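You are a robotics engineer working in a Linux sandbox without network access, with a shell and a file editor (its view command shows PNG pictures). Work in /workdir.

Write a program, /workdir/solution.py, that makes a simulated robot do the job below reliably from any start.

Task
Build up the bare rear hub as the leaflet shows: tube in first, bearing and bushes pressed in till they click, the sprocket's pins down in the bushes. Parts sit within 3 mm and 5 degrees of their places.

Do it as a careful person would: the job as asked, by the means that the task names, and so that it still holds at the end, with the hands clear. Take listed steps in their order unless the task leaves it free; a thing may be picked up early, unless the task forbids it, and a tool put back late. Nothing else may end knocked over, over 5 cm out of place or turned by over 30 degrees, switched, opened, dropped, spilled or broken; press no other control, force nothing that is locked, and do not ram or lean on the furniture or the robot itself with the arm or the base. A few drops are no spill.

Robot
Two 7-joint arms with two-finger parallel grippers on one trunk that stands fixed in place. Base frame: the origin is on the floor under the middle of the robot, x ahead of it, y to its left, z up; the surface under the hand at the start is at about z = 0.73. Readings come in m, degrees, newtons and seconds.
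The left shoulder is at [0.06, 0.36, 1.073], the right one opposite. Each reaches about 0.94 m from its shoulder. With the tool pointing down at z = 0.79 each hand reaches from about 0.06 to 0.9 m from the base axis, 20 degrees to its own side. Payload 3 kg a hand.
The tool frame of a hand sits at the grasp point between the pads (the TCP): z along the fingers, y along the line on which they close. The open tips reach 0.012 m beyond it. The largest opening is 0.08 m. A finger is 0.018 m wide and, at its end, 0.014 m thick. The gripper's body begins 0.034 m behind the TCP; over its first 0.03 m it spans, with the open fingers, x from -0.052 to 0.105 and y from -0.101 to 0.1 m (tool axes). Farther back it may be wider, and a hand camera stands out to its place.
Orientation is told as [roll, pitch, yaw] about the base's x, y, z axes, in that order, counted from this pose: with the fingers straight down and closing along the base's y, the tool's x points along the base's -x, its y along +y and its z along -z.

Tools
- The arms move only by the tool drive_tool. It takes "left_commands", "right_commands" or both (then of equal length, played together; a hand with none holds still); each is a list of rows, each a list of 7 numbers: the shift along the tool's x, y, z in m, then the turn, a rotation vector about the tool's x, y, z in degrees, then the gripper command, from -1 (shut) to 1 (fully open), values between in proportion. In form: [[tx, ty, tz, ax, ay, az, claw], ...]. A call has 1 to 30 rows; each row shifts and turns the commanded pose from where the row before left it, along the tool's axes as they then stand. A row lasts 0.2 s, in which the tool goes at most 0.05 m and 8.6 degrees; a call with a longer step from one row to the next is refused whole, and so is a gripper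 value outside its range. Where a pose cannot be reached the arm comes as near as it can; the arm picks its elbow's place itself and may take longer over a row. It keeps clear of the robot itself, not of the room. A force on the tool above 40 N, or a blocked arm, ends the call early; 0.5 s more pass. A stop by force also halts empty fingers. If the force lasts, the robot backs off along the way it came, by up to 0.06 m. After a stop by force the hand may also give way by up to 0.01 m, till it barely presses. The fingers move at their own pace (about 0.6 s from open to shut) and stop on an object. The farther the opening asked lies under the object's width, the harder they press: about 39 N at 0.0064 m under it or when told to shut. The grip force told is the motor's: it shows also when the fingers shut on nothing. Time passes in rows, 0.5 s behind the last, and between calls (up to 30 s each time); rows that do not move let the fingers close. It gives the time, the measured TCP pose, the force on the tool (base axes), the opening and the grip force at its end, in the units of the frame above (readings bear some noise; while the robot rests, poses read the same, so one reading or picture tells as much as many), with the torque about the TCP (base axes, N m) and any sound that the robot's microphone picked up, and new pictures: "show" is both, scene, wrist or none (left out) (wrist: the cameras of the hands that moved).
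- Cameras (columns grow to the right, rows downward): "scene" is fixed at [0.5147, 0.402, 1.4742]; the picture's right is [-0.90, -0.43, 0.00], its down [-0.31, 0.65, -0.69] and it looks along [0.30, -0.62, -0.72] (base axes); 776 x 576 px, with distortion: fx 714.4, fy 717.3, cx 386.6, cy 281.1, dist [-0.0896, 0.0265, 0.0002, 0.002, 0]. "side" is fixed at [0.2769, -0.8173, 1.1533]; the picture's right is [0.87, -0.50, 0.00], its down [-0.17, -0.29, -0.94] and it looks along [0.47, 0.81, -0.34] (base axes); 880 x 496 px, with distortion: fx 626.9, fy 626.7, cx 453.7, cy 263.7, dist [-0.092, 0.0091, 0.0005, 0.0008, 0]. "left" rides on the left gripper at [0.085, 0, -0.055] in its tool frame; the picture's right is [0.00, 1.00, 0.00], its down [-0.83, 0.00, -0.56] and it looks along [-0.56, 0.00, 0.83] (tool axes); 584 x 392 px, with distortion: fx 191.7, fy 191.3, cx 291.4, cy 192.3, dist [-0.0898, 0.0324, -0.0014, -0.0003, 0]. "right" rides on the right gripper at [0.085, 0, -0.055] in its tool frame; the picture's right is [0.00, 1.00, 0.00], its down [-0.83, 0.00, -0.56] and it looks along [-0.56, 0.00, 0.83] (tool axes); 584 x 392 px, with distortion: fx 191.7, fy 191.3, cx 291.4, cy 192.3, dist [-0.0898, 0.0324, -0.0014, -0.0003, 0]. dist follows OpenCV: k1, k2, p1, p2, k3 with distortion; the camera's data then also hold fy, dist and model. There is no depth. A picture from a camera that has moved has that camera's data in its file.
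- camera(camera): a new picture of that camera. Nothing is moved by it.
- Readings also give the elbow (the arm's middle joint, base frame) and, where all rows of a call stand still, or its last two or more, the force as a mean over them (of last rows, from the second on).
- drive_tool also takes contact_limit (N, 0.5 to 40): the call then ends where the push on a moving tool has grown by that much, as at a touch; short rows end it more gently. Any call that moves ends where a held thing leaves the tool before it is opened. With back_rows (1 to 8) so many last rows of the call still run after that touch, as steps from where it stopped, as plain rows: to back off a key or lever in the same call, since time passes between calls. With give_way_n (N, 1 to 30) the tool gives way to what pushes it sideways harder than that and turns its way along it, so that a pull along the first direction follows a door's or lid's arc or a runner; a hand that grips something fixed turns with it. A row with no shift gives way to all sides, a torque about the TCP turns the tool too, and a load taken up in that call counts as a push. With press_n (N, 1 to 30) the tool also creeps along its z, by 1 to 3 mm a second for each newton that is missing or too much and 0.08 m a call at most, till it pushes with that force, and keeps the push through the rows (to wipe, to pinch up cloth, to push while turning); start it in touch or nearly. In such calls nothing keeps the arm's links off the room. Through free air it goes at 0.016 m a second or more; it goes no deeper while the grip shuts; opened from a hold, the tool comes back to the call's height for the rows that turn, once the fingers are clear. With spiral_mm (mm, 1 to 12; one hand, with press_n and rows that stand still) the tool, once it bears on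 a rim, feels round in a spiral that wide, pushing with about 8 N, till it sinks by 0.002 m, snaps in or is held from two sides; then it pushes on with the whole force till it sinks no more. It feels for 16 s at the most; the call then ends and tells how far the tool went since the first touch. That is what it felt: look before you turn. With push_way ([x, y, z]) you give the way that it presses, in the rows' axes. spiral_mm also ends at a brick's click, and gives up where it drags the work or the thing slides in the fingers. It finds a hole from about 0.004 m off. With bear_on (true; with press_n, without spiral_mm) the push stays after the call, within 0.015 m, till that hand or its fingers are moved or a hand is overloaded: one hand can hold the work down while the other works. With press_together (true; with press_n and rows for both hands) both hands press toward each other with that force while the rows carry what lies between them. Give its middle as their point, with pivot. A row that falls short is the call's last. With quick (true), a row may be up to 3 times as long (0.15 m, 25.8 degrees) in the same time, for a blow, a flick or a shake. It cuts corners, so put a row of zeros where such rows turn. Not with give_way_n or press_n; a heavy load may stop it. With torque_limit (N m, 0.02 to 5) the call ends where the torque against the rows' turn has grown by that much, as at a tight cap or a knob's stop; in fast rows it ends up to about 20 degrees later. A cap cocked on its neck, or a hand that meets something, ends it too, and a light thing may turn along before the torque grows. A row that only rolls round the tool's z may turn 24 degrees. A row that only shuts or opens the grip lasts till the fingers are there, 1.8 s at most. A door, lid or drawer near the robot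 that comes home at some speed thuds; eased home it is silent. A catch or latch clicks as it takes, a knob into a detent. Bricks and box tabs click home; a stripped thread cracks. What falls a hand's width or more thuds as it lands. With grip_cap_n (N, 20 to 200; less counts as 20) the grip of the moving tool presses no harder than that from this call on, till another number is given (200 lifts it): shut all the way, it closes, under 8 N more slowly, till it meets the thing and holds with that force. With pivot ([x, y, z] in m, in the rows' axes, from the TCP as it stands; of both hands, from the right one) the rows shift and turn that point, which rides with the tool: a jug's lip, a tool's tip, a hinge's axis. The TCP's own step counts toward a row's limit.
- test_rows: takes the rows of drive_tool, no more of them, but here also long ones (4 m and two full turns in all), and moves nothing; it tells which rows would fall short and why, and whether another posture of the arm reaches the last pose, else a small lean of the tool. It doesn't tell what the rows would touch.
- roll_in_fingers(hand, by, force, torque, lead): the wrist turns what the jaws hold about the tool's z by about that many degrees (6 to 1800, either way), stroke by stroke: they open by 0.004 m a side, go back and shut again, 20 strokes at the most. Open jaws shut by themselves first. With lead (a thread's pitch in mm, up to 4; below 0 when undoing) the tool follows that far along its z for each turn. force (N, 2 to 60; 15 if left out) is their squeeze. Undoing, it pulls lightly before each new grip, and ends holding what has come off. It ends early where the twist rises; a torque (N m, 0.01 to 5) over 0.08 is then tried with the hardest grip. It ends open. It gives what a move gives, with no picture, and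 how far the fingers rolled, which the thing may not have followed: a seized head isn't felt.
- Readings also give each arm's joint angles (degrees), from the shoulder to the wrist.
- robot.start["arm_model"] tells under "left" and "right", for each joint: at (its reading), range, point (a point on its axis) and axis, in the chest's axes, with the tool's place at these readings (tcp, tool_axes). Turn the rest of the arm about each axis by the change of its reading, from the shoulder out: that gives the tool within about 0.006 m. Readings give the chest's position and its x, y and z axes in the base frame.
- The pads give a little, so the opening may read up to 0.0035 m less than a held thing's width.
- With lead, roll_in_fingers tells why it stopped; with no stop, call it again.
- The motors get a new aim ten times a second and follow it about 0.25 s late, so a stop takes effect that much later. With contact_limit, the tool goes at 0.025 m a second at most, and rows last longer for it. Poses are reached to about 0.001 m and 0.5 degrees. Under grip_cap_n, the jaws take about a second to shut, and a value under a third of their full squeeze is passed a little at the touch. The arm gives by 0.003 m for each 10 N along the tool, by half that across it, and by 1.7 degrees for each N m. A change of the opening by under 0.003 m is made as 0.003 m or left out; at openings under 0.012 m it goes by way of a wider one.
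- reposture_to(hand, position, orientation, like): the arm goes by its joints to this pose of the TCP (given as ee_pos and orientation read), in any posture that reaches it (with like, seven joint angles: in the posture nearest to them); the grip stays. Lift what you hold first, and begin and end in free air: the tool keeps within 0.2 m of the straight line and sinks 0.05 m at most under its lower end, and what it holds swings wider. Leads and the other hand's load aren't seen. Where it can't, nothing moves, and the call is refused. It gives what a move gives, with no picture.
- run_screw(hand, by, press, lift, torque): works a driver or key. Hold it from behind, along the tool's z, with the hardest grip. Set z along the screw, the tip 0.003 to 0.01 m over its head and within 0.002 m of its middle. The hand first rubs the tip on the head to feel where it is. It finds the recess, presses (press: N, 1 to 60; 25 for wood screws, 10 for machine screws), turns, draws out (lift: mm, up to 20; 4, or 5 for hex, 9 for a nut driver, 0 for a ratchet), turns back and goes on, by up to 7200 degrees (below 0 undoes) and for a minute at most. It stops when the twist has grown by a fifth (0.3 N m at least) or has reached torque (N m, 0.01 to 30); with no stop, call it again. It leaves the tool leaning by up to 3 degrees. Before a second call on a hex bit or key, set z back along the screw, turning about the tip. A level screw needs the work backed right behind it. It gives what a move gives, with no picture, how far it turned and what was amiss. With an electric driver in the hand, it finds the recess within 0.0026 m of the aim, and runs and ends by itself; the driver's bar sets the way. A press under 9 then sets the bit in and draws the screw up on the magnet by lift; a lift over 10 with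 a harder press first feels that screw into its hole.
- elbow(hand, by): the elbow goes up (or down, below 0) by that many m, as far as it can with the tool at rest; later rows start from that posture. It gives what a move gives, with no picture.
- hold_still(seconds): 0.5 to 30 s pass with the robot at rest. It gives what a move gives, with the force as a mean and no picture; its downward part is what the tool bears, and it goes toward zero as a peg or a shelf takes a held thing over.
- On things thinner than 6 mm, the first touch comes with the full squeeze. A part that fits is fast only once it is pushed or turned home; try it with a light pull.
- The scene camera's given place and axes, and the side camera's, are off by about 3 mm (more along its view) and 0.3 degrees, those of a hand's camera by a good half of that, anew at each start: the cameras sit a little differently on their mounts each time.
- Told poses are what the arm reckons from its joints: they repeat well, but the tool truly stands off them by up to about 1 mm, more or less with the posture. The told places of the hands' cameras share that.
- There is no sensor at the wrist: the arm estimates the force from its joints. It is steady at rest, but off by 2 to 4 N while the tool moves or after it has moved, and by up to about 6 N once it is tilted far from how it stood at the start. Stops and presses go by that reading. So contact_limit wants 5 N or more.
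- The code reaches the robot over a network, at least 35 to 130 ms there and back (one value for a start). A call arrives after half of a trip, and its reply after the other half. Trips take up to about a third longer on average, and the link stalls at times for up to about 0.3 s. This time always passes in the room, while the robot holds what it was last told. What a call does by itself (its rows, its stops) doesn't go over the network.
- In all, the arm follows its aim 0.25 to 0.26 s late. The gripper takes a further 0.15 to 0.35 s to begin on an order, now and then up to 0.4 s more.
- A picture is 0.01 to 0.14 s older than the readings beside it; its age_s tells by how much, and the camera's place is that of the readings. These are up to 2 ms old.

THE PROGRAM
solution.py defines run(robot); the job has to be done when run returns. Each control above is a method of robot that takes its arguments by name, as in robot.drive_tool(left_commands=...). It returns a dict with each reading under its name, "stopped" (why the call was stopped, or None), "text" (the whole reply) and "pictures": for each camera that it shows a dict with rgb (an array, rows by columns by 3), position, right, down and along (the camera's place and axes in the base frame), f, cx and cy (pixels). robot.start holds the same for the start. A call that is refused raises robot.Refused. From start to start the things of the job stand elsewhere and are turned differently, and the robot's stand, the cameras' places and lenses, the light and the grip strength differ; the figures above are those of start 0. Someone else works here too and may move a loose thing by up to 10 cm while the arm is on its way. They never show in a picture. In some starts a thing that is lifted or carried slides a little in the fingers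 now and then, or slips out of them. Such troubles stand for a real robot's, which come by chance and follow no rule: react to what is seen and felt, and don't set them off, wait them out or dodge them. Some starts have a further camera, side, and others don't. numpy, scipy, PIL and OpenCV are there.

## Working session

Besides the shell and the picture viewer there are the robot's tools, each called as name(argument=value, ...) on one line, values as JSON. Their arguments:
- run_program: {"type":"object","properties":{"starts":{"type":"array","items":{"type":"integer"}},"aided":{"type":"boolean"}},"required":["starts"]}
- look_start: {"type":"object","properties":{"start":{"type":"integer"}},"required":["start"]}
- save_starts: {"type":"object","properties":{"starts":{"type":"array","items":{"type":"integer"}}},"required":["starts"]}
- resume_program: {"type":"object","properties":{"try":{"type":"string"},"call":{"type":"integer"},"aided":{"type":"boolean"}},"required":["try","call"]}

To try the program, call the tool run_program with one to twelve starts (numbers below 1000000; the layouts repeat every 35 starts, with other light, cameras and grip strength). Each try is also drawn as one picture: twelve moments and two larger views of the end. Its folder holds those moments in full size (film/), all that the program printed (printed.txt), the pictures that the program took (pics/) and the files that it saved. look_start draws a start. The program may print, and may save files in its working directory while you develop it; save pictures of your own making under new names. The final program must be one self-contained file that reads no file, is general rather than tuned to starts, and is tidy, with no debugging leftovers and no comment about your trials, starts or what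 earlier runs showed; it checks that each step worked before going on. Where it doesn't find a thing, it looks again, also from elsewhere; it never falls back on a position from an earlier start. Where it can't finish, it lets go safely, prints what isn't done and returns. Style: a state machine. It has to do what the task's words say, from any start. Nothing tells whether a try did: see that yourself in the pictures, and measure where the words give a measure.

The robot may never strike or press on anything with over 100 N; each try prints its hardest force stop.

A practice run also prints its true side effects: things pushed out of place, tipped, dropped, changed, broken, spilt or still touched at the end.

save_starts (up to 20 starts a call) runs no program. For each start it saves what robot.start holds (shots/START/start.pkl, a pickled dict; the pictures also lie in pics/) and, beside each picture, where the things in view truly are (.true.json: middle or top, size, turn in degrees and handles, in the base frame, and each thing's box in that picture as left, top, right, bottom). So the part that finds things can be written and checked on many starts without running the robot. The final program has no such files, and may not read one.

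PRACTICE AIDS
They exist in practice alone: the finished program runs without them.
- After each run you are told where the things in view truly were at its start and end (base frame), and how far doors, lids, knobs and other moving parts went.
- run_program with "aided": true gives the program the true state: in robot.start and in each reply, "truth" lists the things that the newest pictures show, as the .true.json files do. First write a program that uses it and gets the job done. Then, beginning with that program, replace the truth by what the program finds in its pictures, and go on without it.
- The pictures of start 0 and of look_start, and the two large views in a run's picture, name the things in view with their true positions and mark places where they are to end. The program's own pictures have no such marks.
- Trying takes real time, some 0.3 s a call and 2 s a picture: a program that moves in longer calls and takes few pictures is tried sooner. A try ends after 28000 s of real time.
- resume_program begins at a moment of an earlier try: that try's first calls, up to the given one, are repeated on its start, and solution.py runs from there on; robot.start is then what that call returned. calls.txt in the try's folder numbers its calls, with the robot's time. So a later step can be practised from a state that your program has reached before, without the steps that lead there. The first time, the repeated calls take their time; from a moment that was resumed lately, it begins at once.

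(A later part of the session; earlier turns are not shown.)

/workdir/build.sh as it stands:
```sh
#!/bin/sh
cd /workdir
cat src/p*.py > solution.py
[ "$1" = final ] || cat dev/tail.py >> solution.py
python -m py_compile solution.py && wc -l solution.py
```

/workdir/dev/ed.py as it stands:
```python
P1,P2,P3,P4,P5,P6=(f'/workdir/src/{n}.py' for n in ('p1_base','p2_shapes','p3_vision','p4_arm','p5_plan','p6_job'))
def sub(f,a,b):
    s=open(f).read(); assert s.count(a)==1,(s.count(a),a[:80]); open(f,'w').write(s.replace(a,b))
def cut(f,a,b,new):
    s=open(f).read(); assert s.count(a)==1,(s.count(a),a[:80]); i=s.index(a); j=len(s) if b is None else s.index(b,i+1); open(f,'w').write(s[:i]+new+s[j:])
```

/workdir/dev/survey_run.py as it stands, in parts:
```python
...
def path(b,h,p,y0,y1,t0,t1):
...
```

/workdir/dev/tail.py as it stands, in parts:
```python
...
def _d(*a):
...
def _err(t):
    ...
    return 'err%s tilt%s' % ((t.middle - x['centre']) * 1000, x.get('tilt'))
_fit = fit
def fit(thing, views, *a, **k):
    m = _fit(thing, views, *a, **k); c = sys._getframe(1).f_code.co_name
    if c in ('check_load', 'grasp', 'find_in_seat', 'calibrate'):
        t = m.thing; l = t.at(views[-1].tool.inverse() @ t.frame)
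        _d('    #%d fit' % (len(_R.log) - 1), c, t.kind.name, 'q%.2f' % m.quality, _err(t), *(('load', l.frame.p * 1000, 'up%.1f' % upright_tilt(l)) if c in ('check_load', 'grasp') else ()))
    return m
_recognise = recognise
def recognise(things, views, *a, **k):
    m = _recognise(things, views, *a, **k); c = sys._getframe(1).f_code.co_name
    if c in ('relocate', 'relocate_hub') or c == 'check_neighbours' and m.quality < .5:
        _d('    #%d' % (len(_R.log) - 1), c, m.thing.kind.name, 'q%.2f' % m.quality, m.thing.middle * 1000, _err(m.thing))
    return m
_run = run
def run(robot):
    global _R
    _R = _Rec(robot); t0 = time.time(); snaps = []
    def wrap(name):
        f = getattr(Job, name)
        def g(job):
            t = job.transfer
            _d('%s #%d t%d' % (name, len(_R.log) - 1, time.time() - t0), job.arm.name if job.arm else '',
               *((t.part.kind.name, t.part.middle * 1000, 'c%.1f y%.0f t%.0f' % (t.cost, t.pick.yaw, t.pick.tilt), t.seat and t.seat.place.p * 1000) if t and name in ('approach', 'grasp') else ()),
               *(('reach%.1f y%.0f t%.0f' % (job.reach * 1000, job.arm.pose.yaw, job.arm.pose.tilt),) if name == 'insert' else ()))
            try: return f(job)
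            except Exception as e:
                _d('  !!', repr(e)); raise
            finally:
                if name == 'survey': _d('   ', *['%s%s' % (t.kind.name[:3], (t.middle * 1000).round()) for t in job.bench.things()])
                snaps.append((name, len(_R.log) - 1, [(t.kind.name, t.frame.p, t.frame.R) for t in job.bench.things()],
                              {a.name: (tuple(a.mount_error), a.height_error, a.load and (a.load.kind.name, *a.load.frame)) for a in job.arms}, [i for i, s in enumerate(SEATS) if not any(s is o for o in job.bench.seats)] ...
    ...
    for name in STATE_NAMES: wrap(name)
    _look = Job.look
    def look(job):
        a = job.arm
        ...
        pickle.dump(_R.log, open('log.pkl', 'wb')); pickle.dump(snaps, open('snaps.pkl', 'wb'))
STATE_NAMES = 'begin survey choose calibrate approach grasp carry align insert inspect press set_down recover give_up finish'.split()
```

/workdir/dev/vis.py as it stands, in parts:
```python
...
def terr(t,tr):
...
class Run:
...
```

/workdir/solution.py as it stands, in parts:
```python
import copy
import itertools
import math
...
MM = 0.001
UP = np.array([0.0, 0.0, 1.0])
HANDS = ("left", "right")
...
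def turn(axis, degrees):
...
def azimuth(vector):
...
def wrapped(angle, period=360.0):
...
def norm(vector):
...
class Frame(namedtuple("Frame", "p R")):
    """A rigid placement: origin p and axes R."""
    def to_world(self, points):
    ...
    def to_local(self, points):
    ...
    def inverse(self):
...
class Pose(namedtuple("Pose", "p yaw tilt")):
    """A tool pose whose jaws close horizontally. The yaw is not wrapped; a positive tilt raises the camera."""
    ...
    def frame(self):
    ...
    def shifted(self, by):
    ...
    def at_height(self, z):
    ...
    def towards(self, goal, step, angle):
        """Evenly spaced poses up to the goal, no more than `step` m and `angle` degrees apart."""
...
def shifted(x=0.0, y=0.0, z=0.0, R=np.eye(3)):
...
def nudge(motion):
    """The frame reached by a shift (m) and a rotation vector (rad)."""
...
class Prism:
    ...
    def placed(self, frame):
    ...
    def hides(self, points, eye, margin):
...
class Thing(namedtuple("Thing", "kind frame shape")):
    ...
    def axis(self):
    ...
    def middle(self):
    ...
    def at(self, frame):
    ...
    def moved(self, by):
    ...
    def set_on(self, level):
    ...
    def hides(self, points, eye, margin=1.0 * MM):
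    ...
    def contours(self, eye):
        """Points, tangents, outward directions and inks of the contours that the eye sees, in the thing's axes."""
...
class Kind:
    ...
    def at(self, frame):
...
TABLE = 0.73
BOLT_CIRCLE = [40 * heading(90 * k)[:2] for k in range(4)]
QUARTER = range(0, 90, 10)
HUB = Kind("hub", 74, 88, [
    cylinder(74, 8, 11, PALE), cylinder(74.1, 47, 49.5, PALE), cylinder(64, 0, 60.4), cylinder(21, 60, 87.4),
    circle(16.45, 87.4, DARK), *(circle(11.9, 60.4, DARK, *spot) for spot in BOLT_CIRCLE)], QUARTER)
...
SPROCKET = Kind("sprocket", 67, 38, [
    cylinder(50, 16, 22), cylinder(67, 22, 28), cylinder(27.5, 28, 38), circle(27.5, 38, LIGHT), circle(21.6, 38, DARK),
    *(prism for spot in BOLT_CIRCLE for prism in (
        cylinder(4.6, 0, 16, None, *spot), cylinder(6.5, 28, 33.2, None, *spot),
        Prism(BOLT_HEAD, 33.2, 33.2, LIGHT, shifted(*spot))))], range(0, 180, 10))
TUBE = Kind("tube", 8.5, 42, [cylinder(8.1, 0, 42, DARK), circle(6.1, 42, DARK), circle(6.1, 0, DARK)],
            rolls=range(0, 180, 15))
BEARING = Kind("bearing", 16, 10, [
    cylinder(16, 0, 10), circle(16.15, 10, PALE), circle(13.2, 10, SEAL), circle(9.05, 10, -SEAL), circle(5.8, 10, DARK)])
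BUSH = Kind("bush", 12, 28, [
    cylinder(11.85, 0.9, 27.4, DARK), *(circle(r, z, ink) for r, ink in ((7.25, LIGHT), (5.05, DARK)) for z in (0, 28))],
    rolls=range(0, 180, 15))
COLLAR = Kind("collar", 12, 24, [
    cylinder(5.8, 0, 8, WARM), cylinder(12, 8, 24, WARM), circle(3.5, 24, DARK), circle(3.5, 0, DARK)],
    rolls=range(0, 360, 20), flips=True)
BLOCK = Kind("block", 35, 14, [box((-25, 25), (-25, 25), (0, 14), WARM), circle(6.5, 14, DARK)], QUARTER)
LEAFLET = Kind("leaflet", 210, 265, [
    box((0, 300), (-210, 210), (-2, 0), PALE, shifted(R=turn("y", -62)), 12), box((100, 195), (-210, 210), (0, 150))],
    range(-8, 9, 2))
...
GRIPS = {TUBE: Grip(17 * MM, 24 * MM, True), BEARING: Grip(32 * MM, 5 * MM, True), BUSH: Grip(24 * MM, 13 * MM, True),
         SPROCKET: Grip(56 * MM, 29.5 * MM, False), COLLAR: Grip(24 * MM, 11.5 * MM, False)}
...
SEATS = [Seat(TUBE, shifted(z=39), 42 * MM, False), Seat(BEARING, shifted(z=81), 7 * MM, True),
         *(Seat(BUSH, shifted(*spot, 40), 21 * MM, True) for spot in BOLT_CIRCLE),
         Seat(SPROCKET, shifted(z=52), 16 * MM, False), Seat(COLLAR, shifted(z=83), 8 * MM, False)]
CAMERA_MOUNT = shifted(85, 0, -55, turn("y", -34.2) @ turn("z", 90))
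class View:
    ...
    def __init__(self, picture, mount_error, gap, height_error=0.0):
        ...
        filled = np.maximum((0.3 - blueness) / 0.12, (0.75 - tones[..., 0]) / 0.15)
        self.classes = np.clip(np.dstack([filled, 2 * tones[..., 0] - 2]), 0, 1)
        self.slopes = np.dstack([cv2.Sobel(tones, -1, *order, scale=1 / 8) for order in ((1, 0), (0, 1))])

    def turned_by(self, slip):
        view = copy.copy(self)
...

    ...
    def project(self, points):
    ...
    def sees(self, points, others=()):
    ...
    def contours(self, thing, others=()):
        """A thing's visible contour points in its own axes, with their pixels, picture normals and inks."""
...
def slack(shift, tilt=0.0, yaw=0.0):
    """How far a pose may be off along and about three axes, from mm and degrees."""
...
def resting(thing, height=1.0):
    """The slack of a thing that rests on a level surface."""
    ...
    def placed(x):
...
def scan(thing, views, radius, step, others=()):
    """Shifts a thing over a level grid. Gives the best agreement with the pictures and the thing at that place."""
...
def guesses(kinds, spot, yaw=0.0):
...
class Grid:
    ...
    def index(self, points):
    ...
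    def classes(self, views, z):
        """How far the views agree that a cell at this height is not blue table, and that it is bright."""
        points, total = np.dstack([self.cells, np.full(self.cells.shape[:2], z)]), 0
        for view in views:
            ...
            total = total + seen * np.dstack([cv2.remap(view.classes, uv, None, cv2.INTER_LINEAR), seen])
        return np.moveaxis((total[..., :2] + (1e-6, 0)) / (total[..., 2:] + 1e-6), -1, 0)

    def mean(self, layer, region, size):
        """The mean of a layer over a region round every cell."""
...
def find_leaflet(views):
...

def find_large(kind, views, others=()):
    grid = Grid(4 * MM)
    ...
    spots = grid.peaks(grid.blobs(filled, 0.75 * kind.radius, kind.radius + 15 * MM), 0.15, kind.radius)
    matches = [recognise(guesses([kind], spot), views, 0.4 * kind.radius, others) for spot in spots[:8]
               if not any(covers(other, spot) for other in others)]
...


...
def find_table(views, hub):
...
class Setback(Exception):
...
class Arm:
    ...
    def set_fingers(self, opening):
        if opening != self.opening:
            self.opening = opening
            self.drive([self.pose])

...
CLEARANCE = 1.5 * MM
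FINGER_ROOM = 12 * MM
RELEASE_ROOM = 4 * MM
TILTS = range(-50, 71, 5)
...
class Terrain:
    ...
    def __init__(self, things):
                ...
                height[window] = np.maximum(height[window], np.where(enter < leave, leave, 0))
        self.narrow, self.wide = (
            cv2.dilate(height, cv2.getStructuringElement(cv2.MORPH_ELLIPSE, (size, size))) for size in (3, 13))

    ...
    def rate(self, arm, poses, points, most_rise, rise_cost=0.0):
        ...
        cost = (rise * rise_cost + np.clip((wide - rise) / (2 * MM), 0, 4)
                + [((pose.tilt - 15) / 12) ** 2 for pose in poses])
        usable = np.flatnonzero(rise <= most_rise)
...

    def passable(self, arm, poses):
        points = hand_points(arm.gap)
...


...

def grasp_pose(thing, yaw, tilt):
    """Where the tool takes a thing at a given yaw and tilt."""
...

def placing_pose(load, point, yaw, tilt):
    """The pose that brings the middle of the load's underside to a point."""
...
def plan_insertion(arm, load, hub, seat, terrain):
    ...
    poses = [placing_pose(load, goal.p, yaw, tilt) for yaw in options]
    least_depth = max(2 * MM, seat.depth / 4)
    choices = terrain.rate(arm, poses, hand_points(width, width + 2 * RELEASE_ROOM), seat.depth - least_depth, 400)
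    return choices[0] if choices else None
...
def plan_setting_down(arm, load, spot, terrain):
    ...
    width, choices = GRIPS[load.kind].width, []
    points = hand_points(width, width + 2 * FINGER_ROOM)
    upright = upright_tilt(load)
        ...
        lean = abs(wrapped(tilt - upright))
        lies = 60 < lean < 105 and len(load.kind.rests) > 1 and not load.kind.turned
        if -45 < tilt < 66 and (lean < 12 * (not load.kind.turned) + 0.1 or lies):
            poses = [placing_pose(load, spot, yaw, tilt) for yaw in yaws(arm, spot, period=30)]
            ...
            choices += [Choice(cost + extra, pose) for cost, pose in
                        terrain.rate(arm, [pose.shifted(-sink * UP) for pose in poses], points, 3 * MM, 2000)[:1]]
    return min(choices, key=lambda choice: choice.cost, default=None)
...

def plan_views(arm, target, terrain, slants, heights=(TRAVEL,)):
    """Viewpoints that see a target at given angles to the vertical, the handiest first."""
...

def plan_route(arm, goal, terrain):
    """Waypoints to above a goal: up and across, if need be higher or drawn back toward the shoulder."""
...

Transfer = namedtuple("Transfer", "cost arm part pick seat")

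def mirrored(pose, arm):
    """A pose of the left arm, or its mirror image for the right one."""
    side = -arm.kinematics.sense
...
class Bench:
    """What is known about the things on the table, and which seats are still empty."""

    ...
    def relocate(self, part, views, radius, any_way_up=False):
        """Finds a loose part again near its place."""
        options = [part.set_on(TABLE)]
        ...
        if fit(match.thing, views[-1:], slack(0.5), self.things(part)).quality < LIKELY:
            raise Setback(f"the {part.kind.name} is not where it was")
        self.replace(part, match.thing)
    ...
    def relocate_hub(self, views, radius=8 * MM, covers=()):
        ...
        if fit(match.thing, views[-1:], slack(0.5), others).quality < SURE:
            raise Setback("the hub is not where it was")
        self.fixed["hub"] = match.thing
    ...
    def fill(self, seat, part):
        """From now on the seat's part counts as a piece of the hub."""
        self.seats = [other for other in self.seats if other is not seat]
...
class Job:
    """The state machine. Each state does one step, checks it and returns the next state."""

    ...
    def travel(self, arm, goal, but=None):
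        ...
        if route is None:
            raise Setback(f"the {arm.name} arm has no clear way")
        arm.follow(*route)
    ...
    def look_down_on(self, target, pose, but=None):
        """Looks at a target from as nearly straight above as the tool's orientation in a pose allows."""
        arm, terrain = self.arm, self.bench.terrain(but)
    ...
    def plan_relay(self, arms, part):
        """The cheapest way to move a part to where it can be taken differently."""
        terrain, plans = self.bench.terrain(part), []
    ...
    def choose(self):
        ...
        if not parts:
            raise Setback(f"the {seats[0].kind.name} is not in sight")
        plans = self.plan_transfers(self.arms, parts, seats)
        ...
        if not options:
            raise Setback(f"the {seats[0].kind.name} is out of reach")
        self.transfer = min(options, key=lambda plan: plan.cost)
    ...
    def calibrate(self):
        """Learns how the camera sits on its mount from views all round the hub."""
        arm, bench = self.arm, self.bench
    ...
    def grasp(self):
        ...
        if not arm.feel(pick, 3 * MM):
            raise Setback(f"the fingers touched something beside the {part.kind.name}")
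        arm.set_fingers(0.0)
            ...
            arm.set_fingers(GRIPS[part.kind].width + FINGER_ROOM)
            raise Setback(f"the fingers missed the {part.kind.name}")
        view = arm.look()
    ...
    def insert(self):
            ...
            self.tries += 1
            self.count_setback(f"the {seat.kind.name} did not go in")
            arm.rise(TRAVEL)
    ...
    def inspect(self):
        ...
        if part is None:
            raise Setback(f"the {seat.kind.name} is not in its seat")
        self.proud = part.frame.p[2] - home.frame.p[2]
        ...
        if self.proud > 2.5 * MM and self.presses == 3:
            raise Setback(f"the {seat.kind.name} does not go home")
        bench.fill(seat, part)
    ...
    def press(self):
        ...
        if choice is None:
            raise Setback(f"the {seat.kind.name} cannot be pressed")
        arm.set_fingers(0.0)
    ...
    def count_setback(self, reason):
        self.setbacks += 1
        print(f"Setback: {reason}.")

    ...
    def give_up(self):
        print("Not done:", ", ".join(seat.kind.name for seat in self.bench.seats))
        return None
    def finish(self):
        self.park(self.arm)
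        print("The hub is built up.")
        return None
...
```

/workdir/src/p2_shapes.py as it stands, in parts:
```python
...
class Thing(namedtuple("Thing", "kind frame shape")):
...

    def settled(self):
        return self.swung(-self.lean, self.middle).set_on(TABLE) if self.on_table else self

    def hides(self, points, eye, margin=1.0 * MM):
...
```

```bash
cd /workdir && cat > dev/e3.py <<'E'
from ed import *
sub(P2,'''    def settled(self):
        return self.swung(-self.lean, self.middle).set_on(TABLE) if self.on_table else self
''','''    def straightened(self):
        return self.swung(-self.lean, self.middle)

    def settled(self):
        return self.straightened().set_on(TABLE) if self.on_table else self
''')
sub(P2,'QUARTER = range(0, 90, 10)','QUARTER = range(-40, 50, 10)')
sub(P3,'''        self.classes = np.clip(np.dstack([filled, 2 * tones[..., 0] - 2]), 0, 1)
''','''        self.classes = np.clip(np.dstack([filled, 2 * tones[..., 0] - 2, np.ones_like(filled)]), 0, 1)
        self.classes[round(0.85 * len(rgb)):] = 0  # the palm
''')
sub(P3,'''    def turned_by(self, slip):''','''    def block(self, load):
        self.blockers.append(load)
        outline = cv2.convexHull(self.project(load.corners).astype(np.int32))
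        cv2.fillConvexPoly(self.classes, outline, 0)

    def turned_by(self, slip):''')
cut(P3,'''        points, total = np.dstack([self.cells''','''        return np.moveaxis((total''','''        points = np.dstack([self.cells, np.full(self.cells.shape[:2], z)])
        total = sum(cv2.remap(view.classes, view.project(points).astype(np.float32), None, cv2.INTER_LINEAR)
                    for view in views)
''')
sub(P3,'def find_large(kind, views, others=()):','def find_large(kind, views, others, yaw=0.0):')
sub(P3,'recognise(guesses([kind], spot), views, 0.4','recognise(guesses([kind], spot, yaw), views, 0.4')
# ---- p5
sub(P5,'FINGER_ROOM = 12 * MM\n','FINGER_ROOMS = (12 * MM, 7 * MM, 4 * MM)\n')
sub(P5,'[((pose.tilt - 15) / 12) ** 2 for pose in poses])','[((pose.tilt - 15) ** 2 + pose.roll ** 2) / 144 for pose in poses])')
sub(P5,'''    def passable(self, arm, poses):''','''    def resting_places(self, centre, radius):
        """Where near a place the middle of a small part can be: a little above the terrain."""
        points = np.r_[centre[:2], TABLE + 60 * MM] + lattice(2.5 * MM, radius, radius, 57 * MM)
        cells, z = self.grid.index(points), points[:, 2]
        near = np.linalg.norm((points - centre)[:, :2], axis=1) <= radius
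        return points[near & (z > self.bare[cells] + 2 * MM) & (z < self.wide[cells] + 24 * MM)]

    def passable(self, arm, poses):''')
sub(P5,'''        self.narrow, self.wide = (
            cv2.dilate(height, cv2.getStructuringElement(cv2.MORPH_ELLIPSE, (size, size))) for size in (3, 13))''','''        self.bare, self.narrow, self.wide = (
            cv2.dilate(height, cv2.getStructuringElement(cv2.MORPH_ELLIPSE, (size, size))) for size in (1, 3, 13))''')
cut(P5,'def grasp_pose(','def placing_pose(','''def clamped(thing, tool):
    """A thing as the shut pads hold it: midway between them and square to them."""
    across = tool.R[:, 1]
    thing = thing.moved(-across * tool.to_local(thing.middle)[1])
    return thing.swung(np.cross(across, thing.axis) * (across @ thing.axis), thing.middle)


def grasp_pose(thing, yaw, tilt):
    """Where the tool takes a thing at a given yaw and tilt."""
    pose = Pose(np.zeros(3), yaw, tilt)
    if not thing.standing:
        return pose.shifted(thing.middle + pose.frame.R @ in_hand(thing, pose.frame).axis * 0.3 * thing.kind.height)
    grip = GRIPS[thing.kind]
    level = grip.level - thing.kind.height / 2 if grip.reversible or thing.axis[2] > 0 else -4 * MM
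    pose = pose.shifted((level - pose.frame.to_world(fingertip(tilt))[2]) * UP)
    return Pose.of(nudge(np.r_[thing.middle, thing.lean]) @ pose.frame, yaw)


def grasp_yaws(arm, thing):
    """The jaws close between the sprocket's bolts, and across the axis of a part that lies on its side."""
    if thing.kind.turned:
        return yaws(arm, thing.middle, azimuth(thing.straightened().frame.R[:, 0]) + 45, 90)
    return yaws(arm, thing.middle) if thing.standing else yaws(arm, thing.middle, azimuth(thing.axis), 180)


def plan_picks(arm, thing, terrain, room):
    """The best pick for each way of holding a thing, with so much room between it and each open finger."""
    width, level, _ = GRIPS[thing.kind]
    poses = [grasp_pose(thing, yaw, tilt) for yaw in grasp_yaws(arm, thing) for tilt in TILTS if -30 <= tilt <= 45]
    most_rise = max(2 * MM, thing.kind.height - level - 6 * MM) if thing.standing else 19 * MM - thing.kind.radius
    best = {}
    for choice in terrain.rate(arm, poses, hand_points(width + 2 * room, width + room), most_rise, 500):
        best.setdefault(round(upright_tilt(in_hand(thing, choice.pose.frame)) / 5), choice)
    return list(best.values())


''')
sub(P5,'''    least_depth = max(2 * MM, seat.depth / 4)
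    choices = terrain.rate(arm, poses, hand_points(width, width + 2 * RELEASE_ROOM), seat.depth - least_depth, 400)''','''    choices = terrain.rate(arm, poses, hand_points(width, width + 2 * RELEASE_ROOM), seat.depth - seat.entry, 400)''')
sub(P5,'hand_points(width, width + 2 * FINGER_ROOM)','hand_points(width, width + 2 * FINGER_ROOMS[0])')
sub(P5,'''        lies = 60 < lean < 105 and len(load.kind.rests) > 1 and not load.kind.turned
''','''        lies = 60 < lean < 105 and load.kind.height >= 2 * load.kind.radius
''')
sub(P5,'points, 3 * MM, 2000)[:1]]','points, 10 * MM, 3000)[:1]]')
cut(P5,'def plan_views(','def plan_route(','''def plan_views(arm, target, terrain, slants, count):
    """Viewpoints that see a target at given angles to the vertical: the handiest one, and others far apart."""
    poses = [viewpoint(target, yaw, tilt, tilt + slant, z) for yaw in yaws(arm, target, arm.pose.yaw, 30)
             for tilt in (0, 15, 30) for slant in slants for z in (TRAVEL, TRAVEL + 0.06) if 8 <= tilt + slant <= 45]
    choices = terrain.rate(arm, poses, hand_points(0.08), 0.0)
    if not choices:
        return []
    spots = [min(choices, key=lambda c: c.cost + abs(c.pose.yaw - arm.pose.yaw) / 30 + 50 * c.pose.p[2]).pose]

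    def distance(pose):
        a = pose.frame @ CAMERA_MOUNT
        return min(norm(a.p - b.p) + 0.1 * norm(a.R - b.R) for b in (spot.frame @ CAMERA_MOUNT for spot in spots))

    while len(spots) < min(count, len(choices)):
        spots.append(max((choice.pose for choice in choices), key=distance))
    return spots[:1] + sorted(spots[1:], key=lambda pose: pose.yaw)


''')
sub(P5,'''def plan_route(''','''def plan_route(''')
E
python dev/e3.py && cat > src/p6_job.py <<'E'


HOVER = 12 * MM
PARKING = Pose(np.array([0.45, 0.40, 1.04]), -180.0, 0.0)
STATIONS = [((0.66, 0.28), (0.66, 0.09)), ((0.58, 0.20), (0.60, 0.0)), ((0.70, 0.38), (0.70, 0.16))]
SMALL_PARTS = (TUBE, BEARING, BUSH, COLLAR)
PATIENCE = 8  # setbacks in a row on one part

Transfer = namedtuple("Transfer", "cost arm part pick room seat")


def mirrored(pose, arm):
    """A pose of the left arm, or its mirror image for the right one."""
    side = -arm.kinematics.sense
    return Pose(pose.p * (1, side, 1), pose.yaw * side, pose.tilt)


def cheapest(options):
    return min(filter(None, options), key=lambda option: option.cost, default=None)


def apart(a, b):
    return norm((a - b)[:2])


class Bench:
    """What is known about the things on the table, and which seats are still empty."""

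    def __init__(self):
        self.assembly, self.seats = copy.copy(HUB), list(SEATS)
        self.fixed, self.loose, self.missing = {}, [], []
        self.doubts, self.empty_places, self.bare_spots = [], [], []

    @property
    def hub(self):
        return self.fixed["hub"]

    def things(self, but=None):
        return [thing for thing in (*self.fixed.values(), *self.loose) if thing is not but]

    def terrain(self, but=None):
        return Terrain(self.things(but))

    def next_seats(self):
        return [seat for seat in self.seats if seat.kind is self.seats[0].kind]

    def home(self, seat):
        return seat.kind.at(self.hub.frame @ seat.place)

    def take_stock(self, views, held):
        """Finds everything anew, and notes what is missing and where it may be."""
        self.keep("leaflet", find_leaflet(views))
        yaw = azimuth(self.hub.frame.R[:, 0]) if "hub" in self.fixed else 0.0
        self.keep("hub", best_of(find_large(self.assembly, views, [self.fixed["leaflet"]], yaw)))
        self.loose, self.doubts, self.missing = [], [], [seat.kind for seat in self.seats]
        for kind in held:
            self.missing.remove(kind)
        if SPROCKET in self.missing:
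            self.sift(find_large(SPROCKET, views, [self.fixed["leaflet"]]), SURE)
        block = best_of(find_large(BLOCK, views, self.things()))
        if block.quality > SURE:
            self.loose.append(block.thing.settled())
        table, kinds = find_table(views, self.hub), [kind for kind in SMALL_PARTS if kind in self.missing]
        if kinds:
            self.sift(find_small(kinds, views, table, self.things()), 0.85 * SURE)
        self.bare_spots = find_bare_spots(views, table)

    def keep(self, name, match):
        if match.quality > (SURE if name in self.fixed else LIKELY):
            self.fixed[name] = match.thing.settled()
        if name not in self.fixed:
            raise Setback(f"the {name} is not in sight")

    def sift(self, matches, least):
        """Takes the best matches for the missing parts. The others stay doubtful."""
        for thing, quality, _ in sorted(matches, key=lambda match: -match.quality):
            if all(apart(thing.middle, other.middle) > 15 * MM for other in self.loose):
                refuted = any(apart(thing.middle, place) < 20 * MM for place in self.empty_places)
                if quality > least + 0.25 * refuted and thing.kind in self.missing:
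                    self.add(thing)
                else:
                    self.doubts.append(thing)

    def add(self, part):
        self.missing.remove(part.kind)
        self.loose.append(part.settled())

    def replace(self, old, new):
        self.loose = [new if thing is old else thing for thing in self.loose if new or thing is not old]

    def hiding_places(self, kind):
        """Middles and radii of the regions where a part that was not found may be."""
        doubts = [thing for thing in self.doubts if (thing.kind in SMALL_PARTS) == (kind in SMALL_PARTS)]
        bearers = [thing for thing in self.things() if thing.kind is not LEAFLET and kind in SMALL_PARTS]
        return ([(self.hub.middle, self.hub.kind.radius + 30 * MM)] + [(thing.middle, 30 * MM) for thing in doubts[:3]]
                + [(thing.middle, thing.kind.radius + 25 * MM) for thing in bearers if thing is not self.hub])

    def look_for(self, kind, views, centre, radius):
        """Searches a region for a missing part in any attitude. Tells whether it was there."""
        if kind in SMALL_PARTS:
            places = self.terrain().resting_places(centre, radius)
        else:
            places = np.r_[centre[:2], TABLE + 55 * MM] + lattice(4 * MM, 40 * MM, 40 * MM, 40 * MM)
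        thing, quality, _ = find_stray(kind, views, places, self.things())
        found = quality > SURE and not any(other.hides(thing.middle[None], thing.middle + MM * UP, 0)[0]
                                           for other in self.things() if kind in SMALL_PARTS)
        if found:
            self.add(thing)
        return found

    def relocate(self, part, views, radius, any_way_up=False):
        """Finds a loose part again near its place."""
        others = self.things(part)
        match = recognise([part], views, radius, others, 0.3)
        if match.quality < 0.7 and any_way_up and part.on_table and part.kind in SMALL_PARTS:
            other = recognise(guesses([part.kind], np.r_[part.middle[:2], TABLE]), views, radius, others, 0.3)
            match = other if other.quality > 1.1 * match.quality else match
        if fit(match.thing, views[-1:], slack(0.5), others).quality < LIKELY:
            self.empty_places.append(part.middle)
            raise Setback(f"the {part.kind.name} is not where it was")
        found = match.thing.settled()
        self.replace(part, found)
        return found

    def check_neighbours(self, part, view):
        for thing in self.loose:
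            near = thing is not part and apart(thing.middle, part.middle) < 0.12 + thing.kind.radius
            if near and view.sees(thing.corners, self.things(thing)).mean() > 0.8:
                match = recognise([thing], [view], 6 * MM, self.things(thing), 0.3)
                if match.quality < 0.4 * SURE:
                    self.empty_places.append(thing.middle)
                    raise Setback(f"the {thing.kind.name} is not where it was")
                if match.quality > SURE:
                    self.replace(thing, match.thing.settled())

    def relocate_hub(self, views, radius=8 * MM, covers=()):
        """Finds the hub again, by the latest view that shows enough of it."""
        others = [*self.things(self.hub), *covers]
        match = recognise([self.hub], views, radius, others, 0.3)
        telling = [view for view in views if len(view.contours(self.hub, others)[0]) > 60]
        if telling and fit(match.thing, telling[-1:], slack(0.5), others).quality < 0.85 * SURE:
            raise Setback("the hub is not where it was")
        self.fixed["hub"] = match.thing.settled()

    def find_in_seat(self, seat, views):
        """The seat's part, if the views show it in the seat or standing out of it."""
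        home, others = self.home(seat), [self.hub]
        if seat.kind is TUBE:  # only its mouth shows inside the boss
            home, others = home._replace(shape=home.shape[1:2]), []
        options = [home.at(home.frame @ Frame(height * UP, turn("z", yaw))) for yaw in (0, 90)[:1 + seat.kind.turned]
                   for height in np.arange(0, seat.depth + 2 * MM, 1.5 * MM)]
        guess = ranked(scan(thing, views, lattice(MM, MM, MM, 0), others) for thing in options)[0]
        match = fit(guess, views, slack((0.3, 0.3, 3), 1, seat.kind.turned), others)
        return seat.kind.at(match.thing.frame) if match.quality > 0.8 * SURE else None

    def fill(self, seat, part):
        """From now on the seat's part counts as a piece of the hub."""
        self.seats = [other for other in self.seats if other is not seat]
        quarters = round(azimuth((self.hub.frame.inverse() @ part.frame).R[:, 0]) / 90)
        place = seat.place @ shifted(R=turn("z", 90 * quarters))
        self.assembly.shape = self.assembly.shape + [prism.placed(place) for prism in seat.kind.shape]
        self.fixed["hub"] = self.assembly.at(self.hub.frame)

    def plan_fitting(self, arms, parts, seats, room):
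        """The cheapest first move of the cheapest way to share the parts out among the seats."""
        plans, insertions, whole = {}, {}, self.terrain()
        for (i, part), arm in itertools.product(enumerate(parts), arms):
            terrain = self.terrain(part)
            for pick, (j, seat) in itertools.product(plan_picks(arm, part, terrain, room), enumerate(seats)):
                load = in_hand(part, pick.pose.frame)
                key = arm.name, j, round(upright_tilt(load) / 5), part.standing, part.on_table or i
                if key not in insertions:
                    insertions[key] = plan_insertion(arm, load, self.hub, seat, whole if part.on_table else terrain)
                if insertions[key]:
                    cost = pick.cost + insertions[key].cost + 2 * (arm is not arms[0]) + 2 * (not arm.calibrated)
                    plans[i, j] = cheapest([plans.get((i, j)), Transfer(cost, arm, part, pick.pose, room, seat)])
        pairings = [[plans[pair] for pair in enumerate(order) if pair in plans]
                    for order in itertools.permutations(range(len(seats)))]
        return cheapest(min(pairings, key=lambda pairing: sum(plan.cost - 100 for plan in pairing)))

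    def plan_relay(self, arms, parts, room):
        """The cheapest way to move a part to where it can be taken differently."""
        plans = []
        for part, arm in itertools.product(parts, arms):
            terrain = self.terrain(part)
            for pick in plan_picks(arm, part, terrain, room):
                rest = self.plan_rest(arm, in_hand(part, pick.pose.frame), terrain, 2)
                if rest:
                    plans.append(Transfer(pick.cost + rest.cost, arm, part, pick.pose, room, None))
        return cheapest(plans)

    def plan_rest(self, arm, load, terrain, count):
        return cheapest(plan_setting_down(arm, load, spot, terrain) for spot in self.bare_spots[:count])

    def plan_transfer(self, arms, parts, seats):
        """The next move of a part, by the first of the arms unless another is much better placed."""
        fittings = (self.plan_fitting(arms, parts, seats, room) for room in FINGER_ROOMS if seats)
        relays = (self.plan_relay(arms, parts, room) for room in FINGER_ROOMS)
        return next(filter(None, itertools.chain(fittings, relays)), None)


class Job:
    """The state machine. Each state does one step, checks it and returns the next state."""

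    def __init__(self, robot):
        self.troubles = (Setback, robot.Refused)
        self.arms = [Arm(robot, name) for name in HANDS]
        self.arm, self.bench = self.arms[0], Bench()
        self.transfer = self.seat = None
        self.views, self.load_seen = [], False
        self.reach = self.proud = 0.0
        self.surveys = self.setbacks = self.tries = self.presses = 0

    def run(self):
        state = self.begin
        while state:
            try:
                state = state()
            except self.troubles as trouble:
                self.note_setback(trouble)
                state = self.recover
            if state and self.setbacks > PATIENCE:
                state = self.give_up

    # Moves and looks that the states share

    def note_setback(self, reason):
        self.setbacks += 1
        print(f"Setback: {reason}.")

    def travel(self, goal):
        arm = self.arm
        route = plan_route(arm, goal, self.bench.terrain()) if "hub" in self.bench.fixed else [goal]
        if route is None:
            raise Setback(f"the {arm.name} arm has no clear way")
        arm.follow(*route)
        arm.straighten()
        if norm(arm.pose.p - goal.p) > 3 * MM:
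            arm.follow(goal, step=20 * MM)

    def park(self):
        goal = mirrored(PARKING, self.arm)
        if norm(self.arm.pose.p - goal.p) > 0.01:
            self.travel(goal)

    def use(self, arm):
        """Only one arm is over the table at a time."""
        if arm is not self.arm:
            self.park()
            self.arm = arm

    def look(self):
        """A view in which the arm's load has been found and is accounted for."""
        arm = self.arm
        view = arm.look()
        if arm.load:
            match = find_in_fingers(arm.load.at(view.tool @ arm.load.frame), view, [self.bench.hub])
            self.load_seen = match.quality > 0.25
            if self.load_seen:
                arm.load = match.thing.at(view.tool.inverse() @ match.thing.frame)
            view.block(match.thing)
        return view

    def look_down_on(self, target, pose):
        """Looks at a target from as nearly straight above as the tool's orientation in a pose allows."""
        arm, terrain = self.arm, self.bench.terrain()
        wide = arm.load is not None and arm.load.kind is SPROCKET
        steepest = 5 if wide else np.clip(pose.tilt, 8, 30)
        spots = (viewpoint(target, pose.yaw, pose.tilt, angle, z) for angle in (steepest, steepest + 12)
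                 for z in (TRAVEL + 0.04 * wide, TRAVEL + 0.06))
        overhead = pose.at_height(TRAVEL + 0.04 * wide)
        self.travel(next((spot for spot in spots if terrain.passable(arm, [spot])), overhead))
        return self.look()

    def look_round(self, target, slants, count, expected=()):
        """Yields views of a target from several sides."""
        for spot in plan_views(self.arm, target, Terrain([*self.bench.things(), *expected]), slants, count):
            self.travel(spot)
            yield self.look()

    def plan_seating(self, seats):
        terrain = self.bench.terrain()
        for seat in seats:
            choice = plan_insertion(self.arm, self.arm.load, self.bench.hub, seat, terrain)
            if choice:
                return seat, choice.pose
        return None, None

    def let_go(self, room):
        arm = self.arm
        width, arm.load = GRIPS[arm.load.kind].width, None
        arm.set_fingers(width + 2 * room)
        arm.rise(TRAVEL)

    # The states

    def begin(self):
        self.park()
        self.use(self.arms[1])
        self.park()
        return self.survey

    def survey(self):
        """Looks over the whole table with both hands' cameras, each time from other places."""
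        views, stations = [], STATIONS[self.surveys % len(STATIONS)]
        self.surveys += 1
        for arm in sorted(self.arms, key=lambda arm: arm is not self.arm):
            self.use(arm)
            for x, y in stations:
                self.travel(mirrored(Pose(np.array([x, y, 1.02]), PARKING.yaw, 20.0), arm))
                views.append(self.look())
        loaded = [arm for arm in self.arms if arm.load]
        self.bench.take_stock(views, [arm.load.kind for arm in loaded])
        if loaded:
            self.use(loaded[0])
            return self.carry
        return self.search if self.bench.missing else self.choose

    def search(self):
        """Looks closely in the seats, on and round the other things, and at doubtful spots for a missing part."""
        bench, kind = self.bench, self.bench.missing[0]
        for centre, radius in bench.hiding_places(kind):
            self.use(min(self.arms, key=lambda arm: norm(centre - arm.kinematics.shoulder) - 0.1 * arm.calibrated))
            views = list(self.look_round(centre, (10, 25), 3))
            if views and apart(centre, bench.hub.middle) < 0.01 and kind is bench.seats[0].kind:
                for seat in bench.next_seats():
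                    if bench.find_in_seat(seat, views):
                        bench.missing.remove(kind)
                        self.seat, self.presses = seat, 0
                        return self.inspect
            if views and bench.look_for(kind, views, centre, radius):
                return self.search if bench.missing else self.choose
        return self.choose

    def choose(self):
        """Picks the next part, its seat and the arm for it."""
        bench = self.bench
        if not bench.seats:
            return self.finish
        seats = bench.next_seats()
        parts = [thing for thing in bench.loose if thing.kind is seats[0].kind]
        if not parts:
            raise Setback(f"the {seats[0].kind.name} is not in sight")
        self.transfer = bench.plan_transfer(sorted(self.arms, key=lambda arm: arm is not self.arm), parts, seats)
        if self.transfer is None:
            bench.empty_places += [part.middle for part in parts]
            raise Setback(f"the {seats[0].kind.name} is out of reach")
        self.use(self.transfer.arm)
        return self.calibrate if self.transfer.seat and not self.arm.calibrated else self.approach

    def calibrate(self):
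        """Learns how the camera sits on its mount from views all round the hub."""
        arm, bench = self.arm, self.bench
        views, others = list(self.look_round(bench.hub.frame.p + 0.06 * UP, (0, 25), 4)), bench.things(bench.hub)
        if len(views) > 1:
            hub = recognise([bench.hub], views, 8 * MM, others).thing
            match = fit(hub, views, resting(hub, 3), others, mount=slack(1.7, 0.4, 0.6), reaches=(4, 3, 2, 1.5, 1.2, 1.2))
            if match.quality < SURE:
                raise Setback("the hub is not where it was")
            arm.mount_error, arm.height_error, arm.calibrated = match.mount, match.thing.level - TABLE, True
            bench.fixed["hub"] = match.thing.set_on(TABLE)
        return self.approach

    def approach(self):
        """Takes a close look at the part and its neighbours."""
        arm, bench, (_, _, part, pick, room, seat) = self.arm, self.bench, self.transfer
        arm.set_fingers(GRIPS[part.kind].width + 2 * room)
        self.views = [self.look_down_on(part.middle, pick)]
        part = bench.relocate(part, self.views, 12 * MM, any_way_up=True)
        bench.check_neighbours(part, self.views[0])
        self.transfer = bench.plan_transfer([arm], [part], [seat]) if seat else bench.plan_transfer([arm], [part], [])
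        if self.transfer is None:
            self.note_setback(f"the {arm.name} hand cannot take the {part.kind.name}")
            return self.choose
        return self.grasp

    def grasp(self):
        """Looks once more from just above, takes the part and measures how it sits in the fingers."""
        arm, bench, (_, _, part, pick, room, _) = self.arm, self.bench, self.transfer
        width = GRIPS[part.kind].width
        arm.set_fingers(width + 2 * room)
        self.travel(pick.shifted(45 * MM * UP))
        found = bench.relocate(part, self.views + [self.look()], 3 * MM)
        pick = Pose.of(found.frame @ part.frame.inverse() @ pick.frame, pick.yaw)
        arm.follow(pick.shifted(35 * MM * UP))
        if not arm.feel(pick, 3 * MM):
            raise Setback(f"the fingers touched something beside the {part.kind.name}")
        arm.set_fingers(0.0)
        if abs(arm.gap + 1 * MM - width) > 2.5 * MM:
            arm.set_fingers(width + 2 * room)
            raise Setback(f"the fingers missed the {part.kind.name}")
        view = self.look()
        bench.replace(found, None)
        held = clamped(found, view.tool)
        if found.on_table:
            held = fit(held, [view], slack((3, 3, 0.3), 0, 5 * part.kind.turned), bench.things()).thing
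        arm.load, self.tries = in_hand(held, view.tool), 0
        arm.rise(TRAVEL)
        return self.carry

    def carry(self):
        """Brings the part to the hub and looks at both."""
        seats = sorted(self.bench.next_seats(), key=lambda seat: seat is not self.transfer.seat)
        self.seat, pose = self.plan_seating(seats)
        if pose is None:
            return self.set_down
        self.views = [self.look_down_on(self.bench.hub.frame.p + 0.06 * UP, pose)]
        self.bench.relocate_hub(self.views)
        return self.align if self.load_seen else self.set_down

    def align(self):
        """Holds the part upright just over its seat and looks again."""
        arm, bench = self.arm, self.bench
        seat, pose = self.plan_seating([self.seat])
        if pose is None:
            return self.carry
        self.reach = bench.home(seat).frame.p[2] + seat.depth - pose.frame.to_world(arm.load.frame.p)[2]
        self.travel(pose.shifted((self.reach + HOVER) * UP))
        before = arm.load
        bench.relocate_hub(self.views + [self.look()], 3 * MM)
        if not self.load_seen:
            return self.set_down
        if norm(arm.load.axis - before.axis) > math.radians(3) or norm(arm.load.middle - before.middle) > 3 * MM:
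            self.note_setback(f"the {seat.kind.name} has shifted in the fingers")
            return self.align
        return self.insert

    def insert(self):
        """Lowers the part into its seat, feels for the opening if it meets the rim, and lets go once it is in."""
        arm, seat = self.arm, self.seat
        home = self.bench.home(seat).frame
        opening, enough = home.p + seat.depth * UP, min(seat.entry, self.reach - 1.2 * MM)
        for height in (8 * MM, 5 * MM, 2.5 * MM, -self.reach):
            spin = wrapped(azimuth(home.R[:, 0]) - azimuth(arm.held.frame.R[:, 0]), 90) * seat.kind.turned
            if not arm.feel(arm.pose.shifted(opening + height * UP - arm.held.frame.p)._replace(yaw=arm.pose.yaw + spin)):
                break
        if -6 * MM < opening[2] - arm.held.frame.p[2] < enough:
            arm.push(10, rows=2, spiral_mm=3)
        self.look()
        upright = arm.held.axis[2] > math.cos(math.radians(8))
        if self.load_seen and upright and opening[2] - arm.held.frame.p[2] >= enough:
            self.presses = 0
            self.let_go(RELEASE_ROOM)
            return self.inspect
        self.tries += 1
        self.note_setback(f"the {seat.kind.name} did not go in")
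        arm.rise(TRAVEL)
        return self.carry if self.tries < 2 else self.set_down

    def inspect(self):
        """Measures how far the part stands out of its seat. It is home when it is level and, if it has to, clicked."""
        bench, seat, views = self.bench, self.seat, []
        home = bench.home(seat)
        for view in self.look_round(home.middle, (28, 15), 3, [home.moved(seat.depth * UP)]):
            views.append(view)
            bench.relocate_hub(views, covers=[home])
            part = bench.find_in_seat(seat, views)
            if part:
                break
        else:
            raise Setback(f"the {seat.kind.name} is not in its seat")
        self.proud = part.frame.p[2] - home.frame.p[2]
        clicked = any(arm.clicked for arm in self.arms)
        sticks_out = self.proud > (4 if clicked else 2.5) * MM
        if (sticks_out or seat.pressed and not clicked) and self.presses < 3:
            return self.press
        if sticks_out:
            self.note_setback(f"the {seat.kind.name} does not go home")
            bench.loose.append(part)
            return self.choose
        bench.fill(seat, part)
        self.setbacks = 0
        for arm in self.arms:
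            arm.clicked = False
        return self.choose

    def press(self):
        """Presses the part home with the tips of the shut fingers."""
        arm, seat = self.arm, self.seat
        choice = plan_press(arm, self.bench.home(seat).frame.p + seat.kind.height * UP, self.bench.terrain())
        if choice is None:
            raise Setback(f"the {seat.kind.name} cannot be pressed")
        arm.set_fingers(0.0)
        self.travel(choice.pose.shifted((self.proud + 12 * MM) * UP))
        arm.feel(choice.pose.shifted((self.proud + 2 * MM) * UP), 2 * MM)
        arm.push(30 if seat.pressed else 12, lean=11)
        self.presses += 1
        arm.rise(TRAVEL)
        arm.set_fingers(0.05)
        return self.inspect

    def set_down(self):
        """Leaves the part on a bare spot of the table, to take it afresh."""
        arm, bench, name = self.arm, self.bench, self.arm.load.kind.name
        choice = bench.plan_rest(arm, arm.load, bench.terrain(), 5)
        if choice is None:
            raise Setback(f"there is no room for the {name}")
        self.travel(choice.pose.shifted(25 * MM * UP))
        arm.feel(choice.pose.shifted(-1 * MM * UP), 1.5 * MM, limit=6)
        self.let_go(FINGER_ROOMS[0])
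        self.note_setback(f"the {name} has to be taken differently")
        return self.survey

    def recover(self):
        self.arm.rise(TRAVEL)
        return self.survey

    def give_up(self):
        """Puts down what is held and takes the hands away."""
        for arm in sorted(self.arms, key=lambda arm: arm is not self.arm):
            self.arm = arm
            with contextlib.suppress(*self.troubles):
                if arm.load:
                    self.set_down()
            with contextlib.suppress(*self.troubles):
                if arm.load:
                    arm.feel(arm.pose.at_height(TABLE), 3 * MM, limit=6)
                    self.let_go(RELEASE_ROOM)
            with contextlib.suppress(*self.troubles):
                self.park()
        print("Not done: " + ", ".join(seat.kind.name for seat in self.bench.seats) + ".")

    def finish(self):
        self.park()
        print("The hub is built up.")


def run(robot):
    Job(robot).run()
E
python - <<'E'
import sys; sys.path.insert(0,'dev')
from ed import *
sub(P1,'import copy\n','import contextlib\nimport copy\n')
sub(P4,'''        if opening != self.opening:
            self.opening = opening
''','''        opening = min(opening, 0.08)
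        if opening != self.opening:
            self.opening = opening
''')
sub(P6,"bench.plan_transfer([arm], [part], [seat]) if seat else bench.plan_transfer([arm], [part], [])","bench.plan_transfer([arm], [part], [seat] if seat else [])")
T='/workdir/dev/tail.py'
cut(T,"_fit = fit\n","_run = run\n",'''_fit = fit
def fit(thing, views, *a, **k):
    m = _fit(thing, views, *a, **k); c = sys._getframe(1).f_code.co_name
    if c in ('grasp', 'find_in_seat', 'calibrate'):
        t = m.thing; l = t.at(views[-1].tool.inverse() @ t.frame)
        _d('    #%d fit' % (len(_R.log) - 1), c, t.kind.name, 'q%.2f' % m.quality, _err(t), *(('load', l.frame.p * 1000, 'up%.1f' % upright_tilt(l)) if c == 'grasp' else ()))
    return m
_fif = find_in_fingers
def find_in_fingers(held, view, others):
    m = _fif(held, view, others); t = m.thing; l = t.at(view.tool.inverse() @ t.frame)
    _d('    #%d cl' % (len(_R.log) - 1), t.kind.name, 'q%.2f' % m.quality, _err(t), *(('MOVED', l.frame.p * 1000, 'up%.1f' % upright_tilt(l)) if t is not held else ()))
    return m
_fs = find_stray
def find_stray(kind, views, places, others):
    t0 = time.time(); m = _fs(kind, views, places, others)
    _d('    #%d stray' % (len(_R.log) - 1), kind.name, 'q%.2f' % m.quality, m.thing.middle * 1000, 'tilt%.0f' % math.degrees(math.acos(np.clip(m.thing.axis[2], -1, 1))), _err(m.thing), 'n%d t%d' % (len(places), time.time() - t0))
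    return m
_recognise = recognise
def recognise(things, views, *a, **k):
    m = _recognise(things, views, *a, **k); c = sys._getframe(1).f_code.co_name
    if c in ('relocate', 'relocate_hub') or c == 'check_neighbours' and m.quality < .5:
        _d('    #%d' % (len(_R.log) - 1), c, m.thing.kind.name, 'q%.2f' % m.quality, m.thing.middle * 1000, _err(m.thing), *([len(v.contours(m.thing, a[1])[0]) for v in views] if c == 'relocate_hub' else ()))
    return m
''')
sub(T,"""            except Exception as e:
                _d('  !!', repr(e)); raise
""","")
sub(T,"""    _look = Job.look
""","""    _ns = Job.note_setback
    def ns(job, reason): _d('  !!', reason); _ns(job, reason)
    Job.note_setback = ns
    if DROPS:
        rng = np.random.default_rng(int(robot.start['pictures']['left']['rgb'].sum()) % 100000); done = []
        _carry = Job.carry
        def carry(job):
            a = job.arm; k = a.load.kind
            if done.count(k) < 1 and rng.random() < DROPS.get(k.name, 0):
                done.append(k); seat, pose = job.plan_seating(job.bench.next_seats())
                if pose:
                    f = rng.uniform(*DROP_RANGE); goal = viewpoint(job.bench.hub.frame.p + .06 * UP, pose.yaw, pose.tilt, 15) if rng.random() < .5 else pose.at_height(TRAVEL)
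                    way = a.pose.towards(goal.at_height(TRAVEL + .03 * (k is SPROCKET)), .005, 2); job.travel(way[int(f * (len(way) - 1))])
                    _d('  !! DROP', k.name, a.pose.p * 1000); a.load = None; a.set_fingers(.08); a.drive([a.pose] * 3); raise Setback('test drop')
            return _carry(job)
        Job.carry = carry
    _look = Job.look
""")
sub(T,"'begin survey choose","'begin survey search choose")
sub(T,"STATE_NAMES = ","DROPS = {}; DROP_RANGE = (.5, 1)\nSTATE_NAMES = ")
sub(T,"> 1500","> 2400")
sub(T,"t.cost, t.pick.yaw, t.pick.tilt)","t.cost, t.pick.yaw, t.pick.tilt, t.pick.roll, t.room * 1000)")
sub(T,"'c%.1f y%.0f t%.0f'","'c%.1f y%.0f t%.0f r%.0f room%.0f'")
sub(T,"for t in job.bench.things()])\n                snaps","for t in job.bench.things()], 'missing', [k.name for k in job.bench.missing])\n                snaps")
E
./build.sh; python -m pyflakes solution.py 2>&1 | head
```

```text
1624 solution.py
python3.13: No module named pyflakes
```

```bash
cd /workdir && python - <<'E'
import sys; sys.path.insert(0,'dev')
from ed import *
sub(P6,"part.standing, part.on_table or i","part.standing, None if part.on_table else i")
sub(P6,'''        for spot in plan_views(self.arm, target, Terrain([*self.bench.things(), *expected]), slants, count):
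''','''        spots = plan_views(self.arm, target, Terrain([*self.bench.things(), *expected]), slants, count)
        for spot in spots or [self.arm.pose]:
''')
sub(P6,"(28, 15), 3,","(28,), 3,")
sub(P6,"if views and apart(centre","if apart(centre")
sub(P6,"if views and bench.look_for","if bench.look_for")
E
./build.sh; cat > dev/dry.py <<'E'
# replays the recorded survey through the Bench and plans the first transfer
from vis import *
exec(''.join(open(f).read() for f in sorted(glob.glob('/workdir/src/p[4-6]*.py'))))
r=Run(sys.argv[1]); a,b=[(r.S[i-1][1],s[1]) for i,s in enumerate(r.S) if s[0]=='survey'][0]; V=[r.view(k,True) for k in r.F if a<k<=b]
B=Bench(); t0=time.time(); B.take_stock(V,[]); print([(t.kind.name,(t.middle*1000).round()) for t in B.things()],B.missing,time.time()-t0)
rob=types.SimpleNamespace(start=r.L[0][2]); arms=[Arm(rob,h) for h in HANDS]
for k in (TUBE,BEARING,BUSH,SPROCKET,COLLAR):
    t0=time.time(); t=B.plan_transfer(arms,[p for p in B.loose if p.kind is k],[s for s in SEATS if s.kind is k]); print(k.name,t and (round(t.cost,1),t.arm.name,t.pick[1:],t.room,t.seat is not None),round(time.time()-t0))
print([(p.p,p.yaw,p.tilt) for p in plan_views(arms[1],B.hub.middle,B.terrain(),(10,25),3)])
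t0=time.time(); B.missing=[BUSH]; print(B.look_for(BUSH,V,*B.hiding_places(BUSH)[0]),time.time()-t0)
r=Run('011_start5')
for k in (192,195,201,218):
    v=r.view(k); t=r.load(190,'right'); t0=time.time(); m=find_in_fingers(t.at(v.tool@t.frame),v,r.things(k,HUB)); print(k,round(m.quality,2),terr(m.thing,v.truth),m.thing.axis,[x['tilt'] for x in v.truth if 'bush' in x['name']],round(time.time()-t0,1))
E
python dev/dry.py 011_start9
```

```text
1625 solution.py
[('leaflet', array([ 889., -152.,  863.])), ('hub', array([ 790., -181.,  774.])), ('sprocket', array([ 614., -171.,  749.])), ('block', array([ 756., -342.,  737.])), ('tube', array([809., -59., 751.])), ('bush', array([878., 127., 744.])), ('bearing', array([592.,   4., 735.])), ('bush', array([761.,  13., 744.])), ('bush', array([744.,  72., 744.])), ('bush', array([652., -60., 744.])), ('collar', array([ 709., -386.,  742.]))] [] 22.78454279899597
tube (np.float64(15.0), 'right', (np.float64(210.0), np.float64(14.999999999999996), np.float64(1.2722218725854067e-14)), 0.012, True) 2
bearing (np.float64(5.5), 'right', (np.float64(149.99999999999997), np.float64(14.999999999999996), np.float64(1.2722218725854067e-14)), 0.012, True) 2
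bush (np.float64(8.6), 'right', (np.float64(180.0), np.float64(10.000000000000002), np.float64(0.0)), 0.012, True) 6
sprocket (np.float64(8.4), 'right', (np.float64(82.82125423814063), np.float64(14.999999999999996), np.float64(0.0)), 0.012, True) 1
collar (np.float64(42.4), 'right', (-80.07875712970566, -20, 0.0), 0.007, True) 1
[(array([ 0.8, -0.2,  0.9]), 0.0, 0), (array([ 0.8, -0.2,  0.9]), 90.0, 15), (array([ 0.8, -0.2,  0.9]), 180.0, 15)]
False 96.24171733856201
192 0.78 [-0.3  0.3 -1. ] [0. 0. 1.] [0, 0, 1, 0] 0.2
195 0.69 [-0.3 -0.1 -0.9] [0.1 0.1 1. ] [0, 0, 6, 0] 0.1
201 0.73 [ 0.2  0.2 -0.8] [0.7 0.4 0.6] [0, 0, 51, 0] 0.2
218 0.75 [-0.1  0.8 -0.8] [ 0.9 -0.   0.4] [0, 0, 64, 0] 0.2
```

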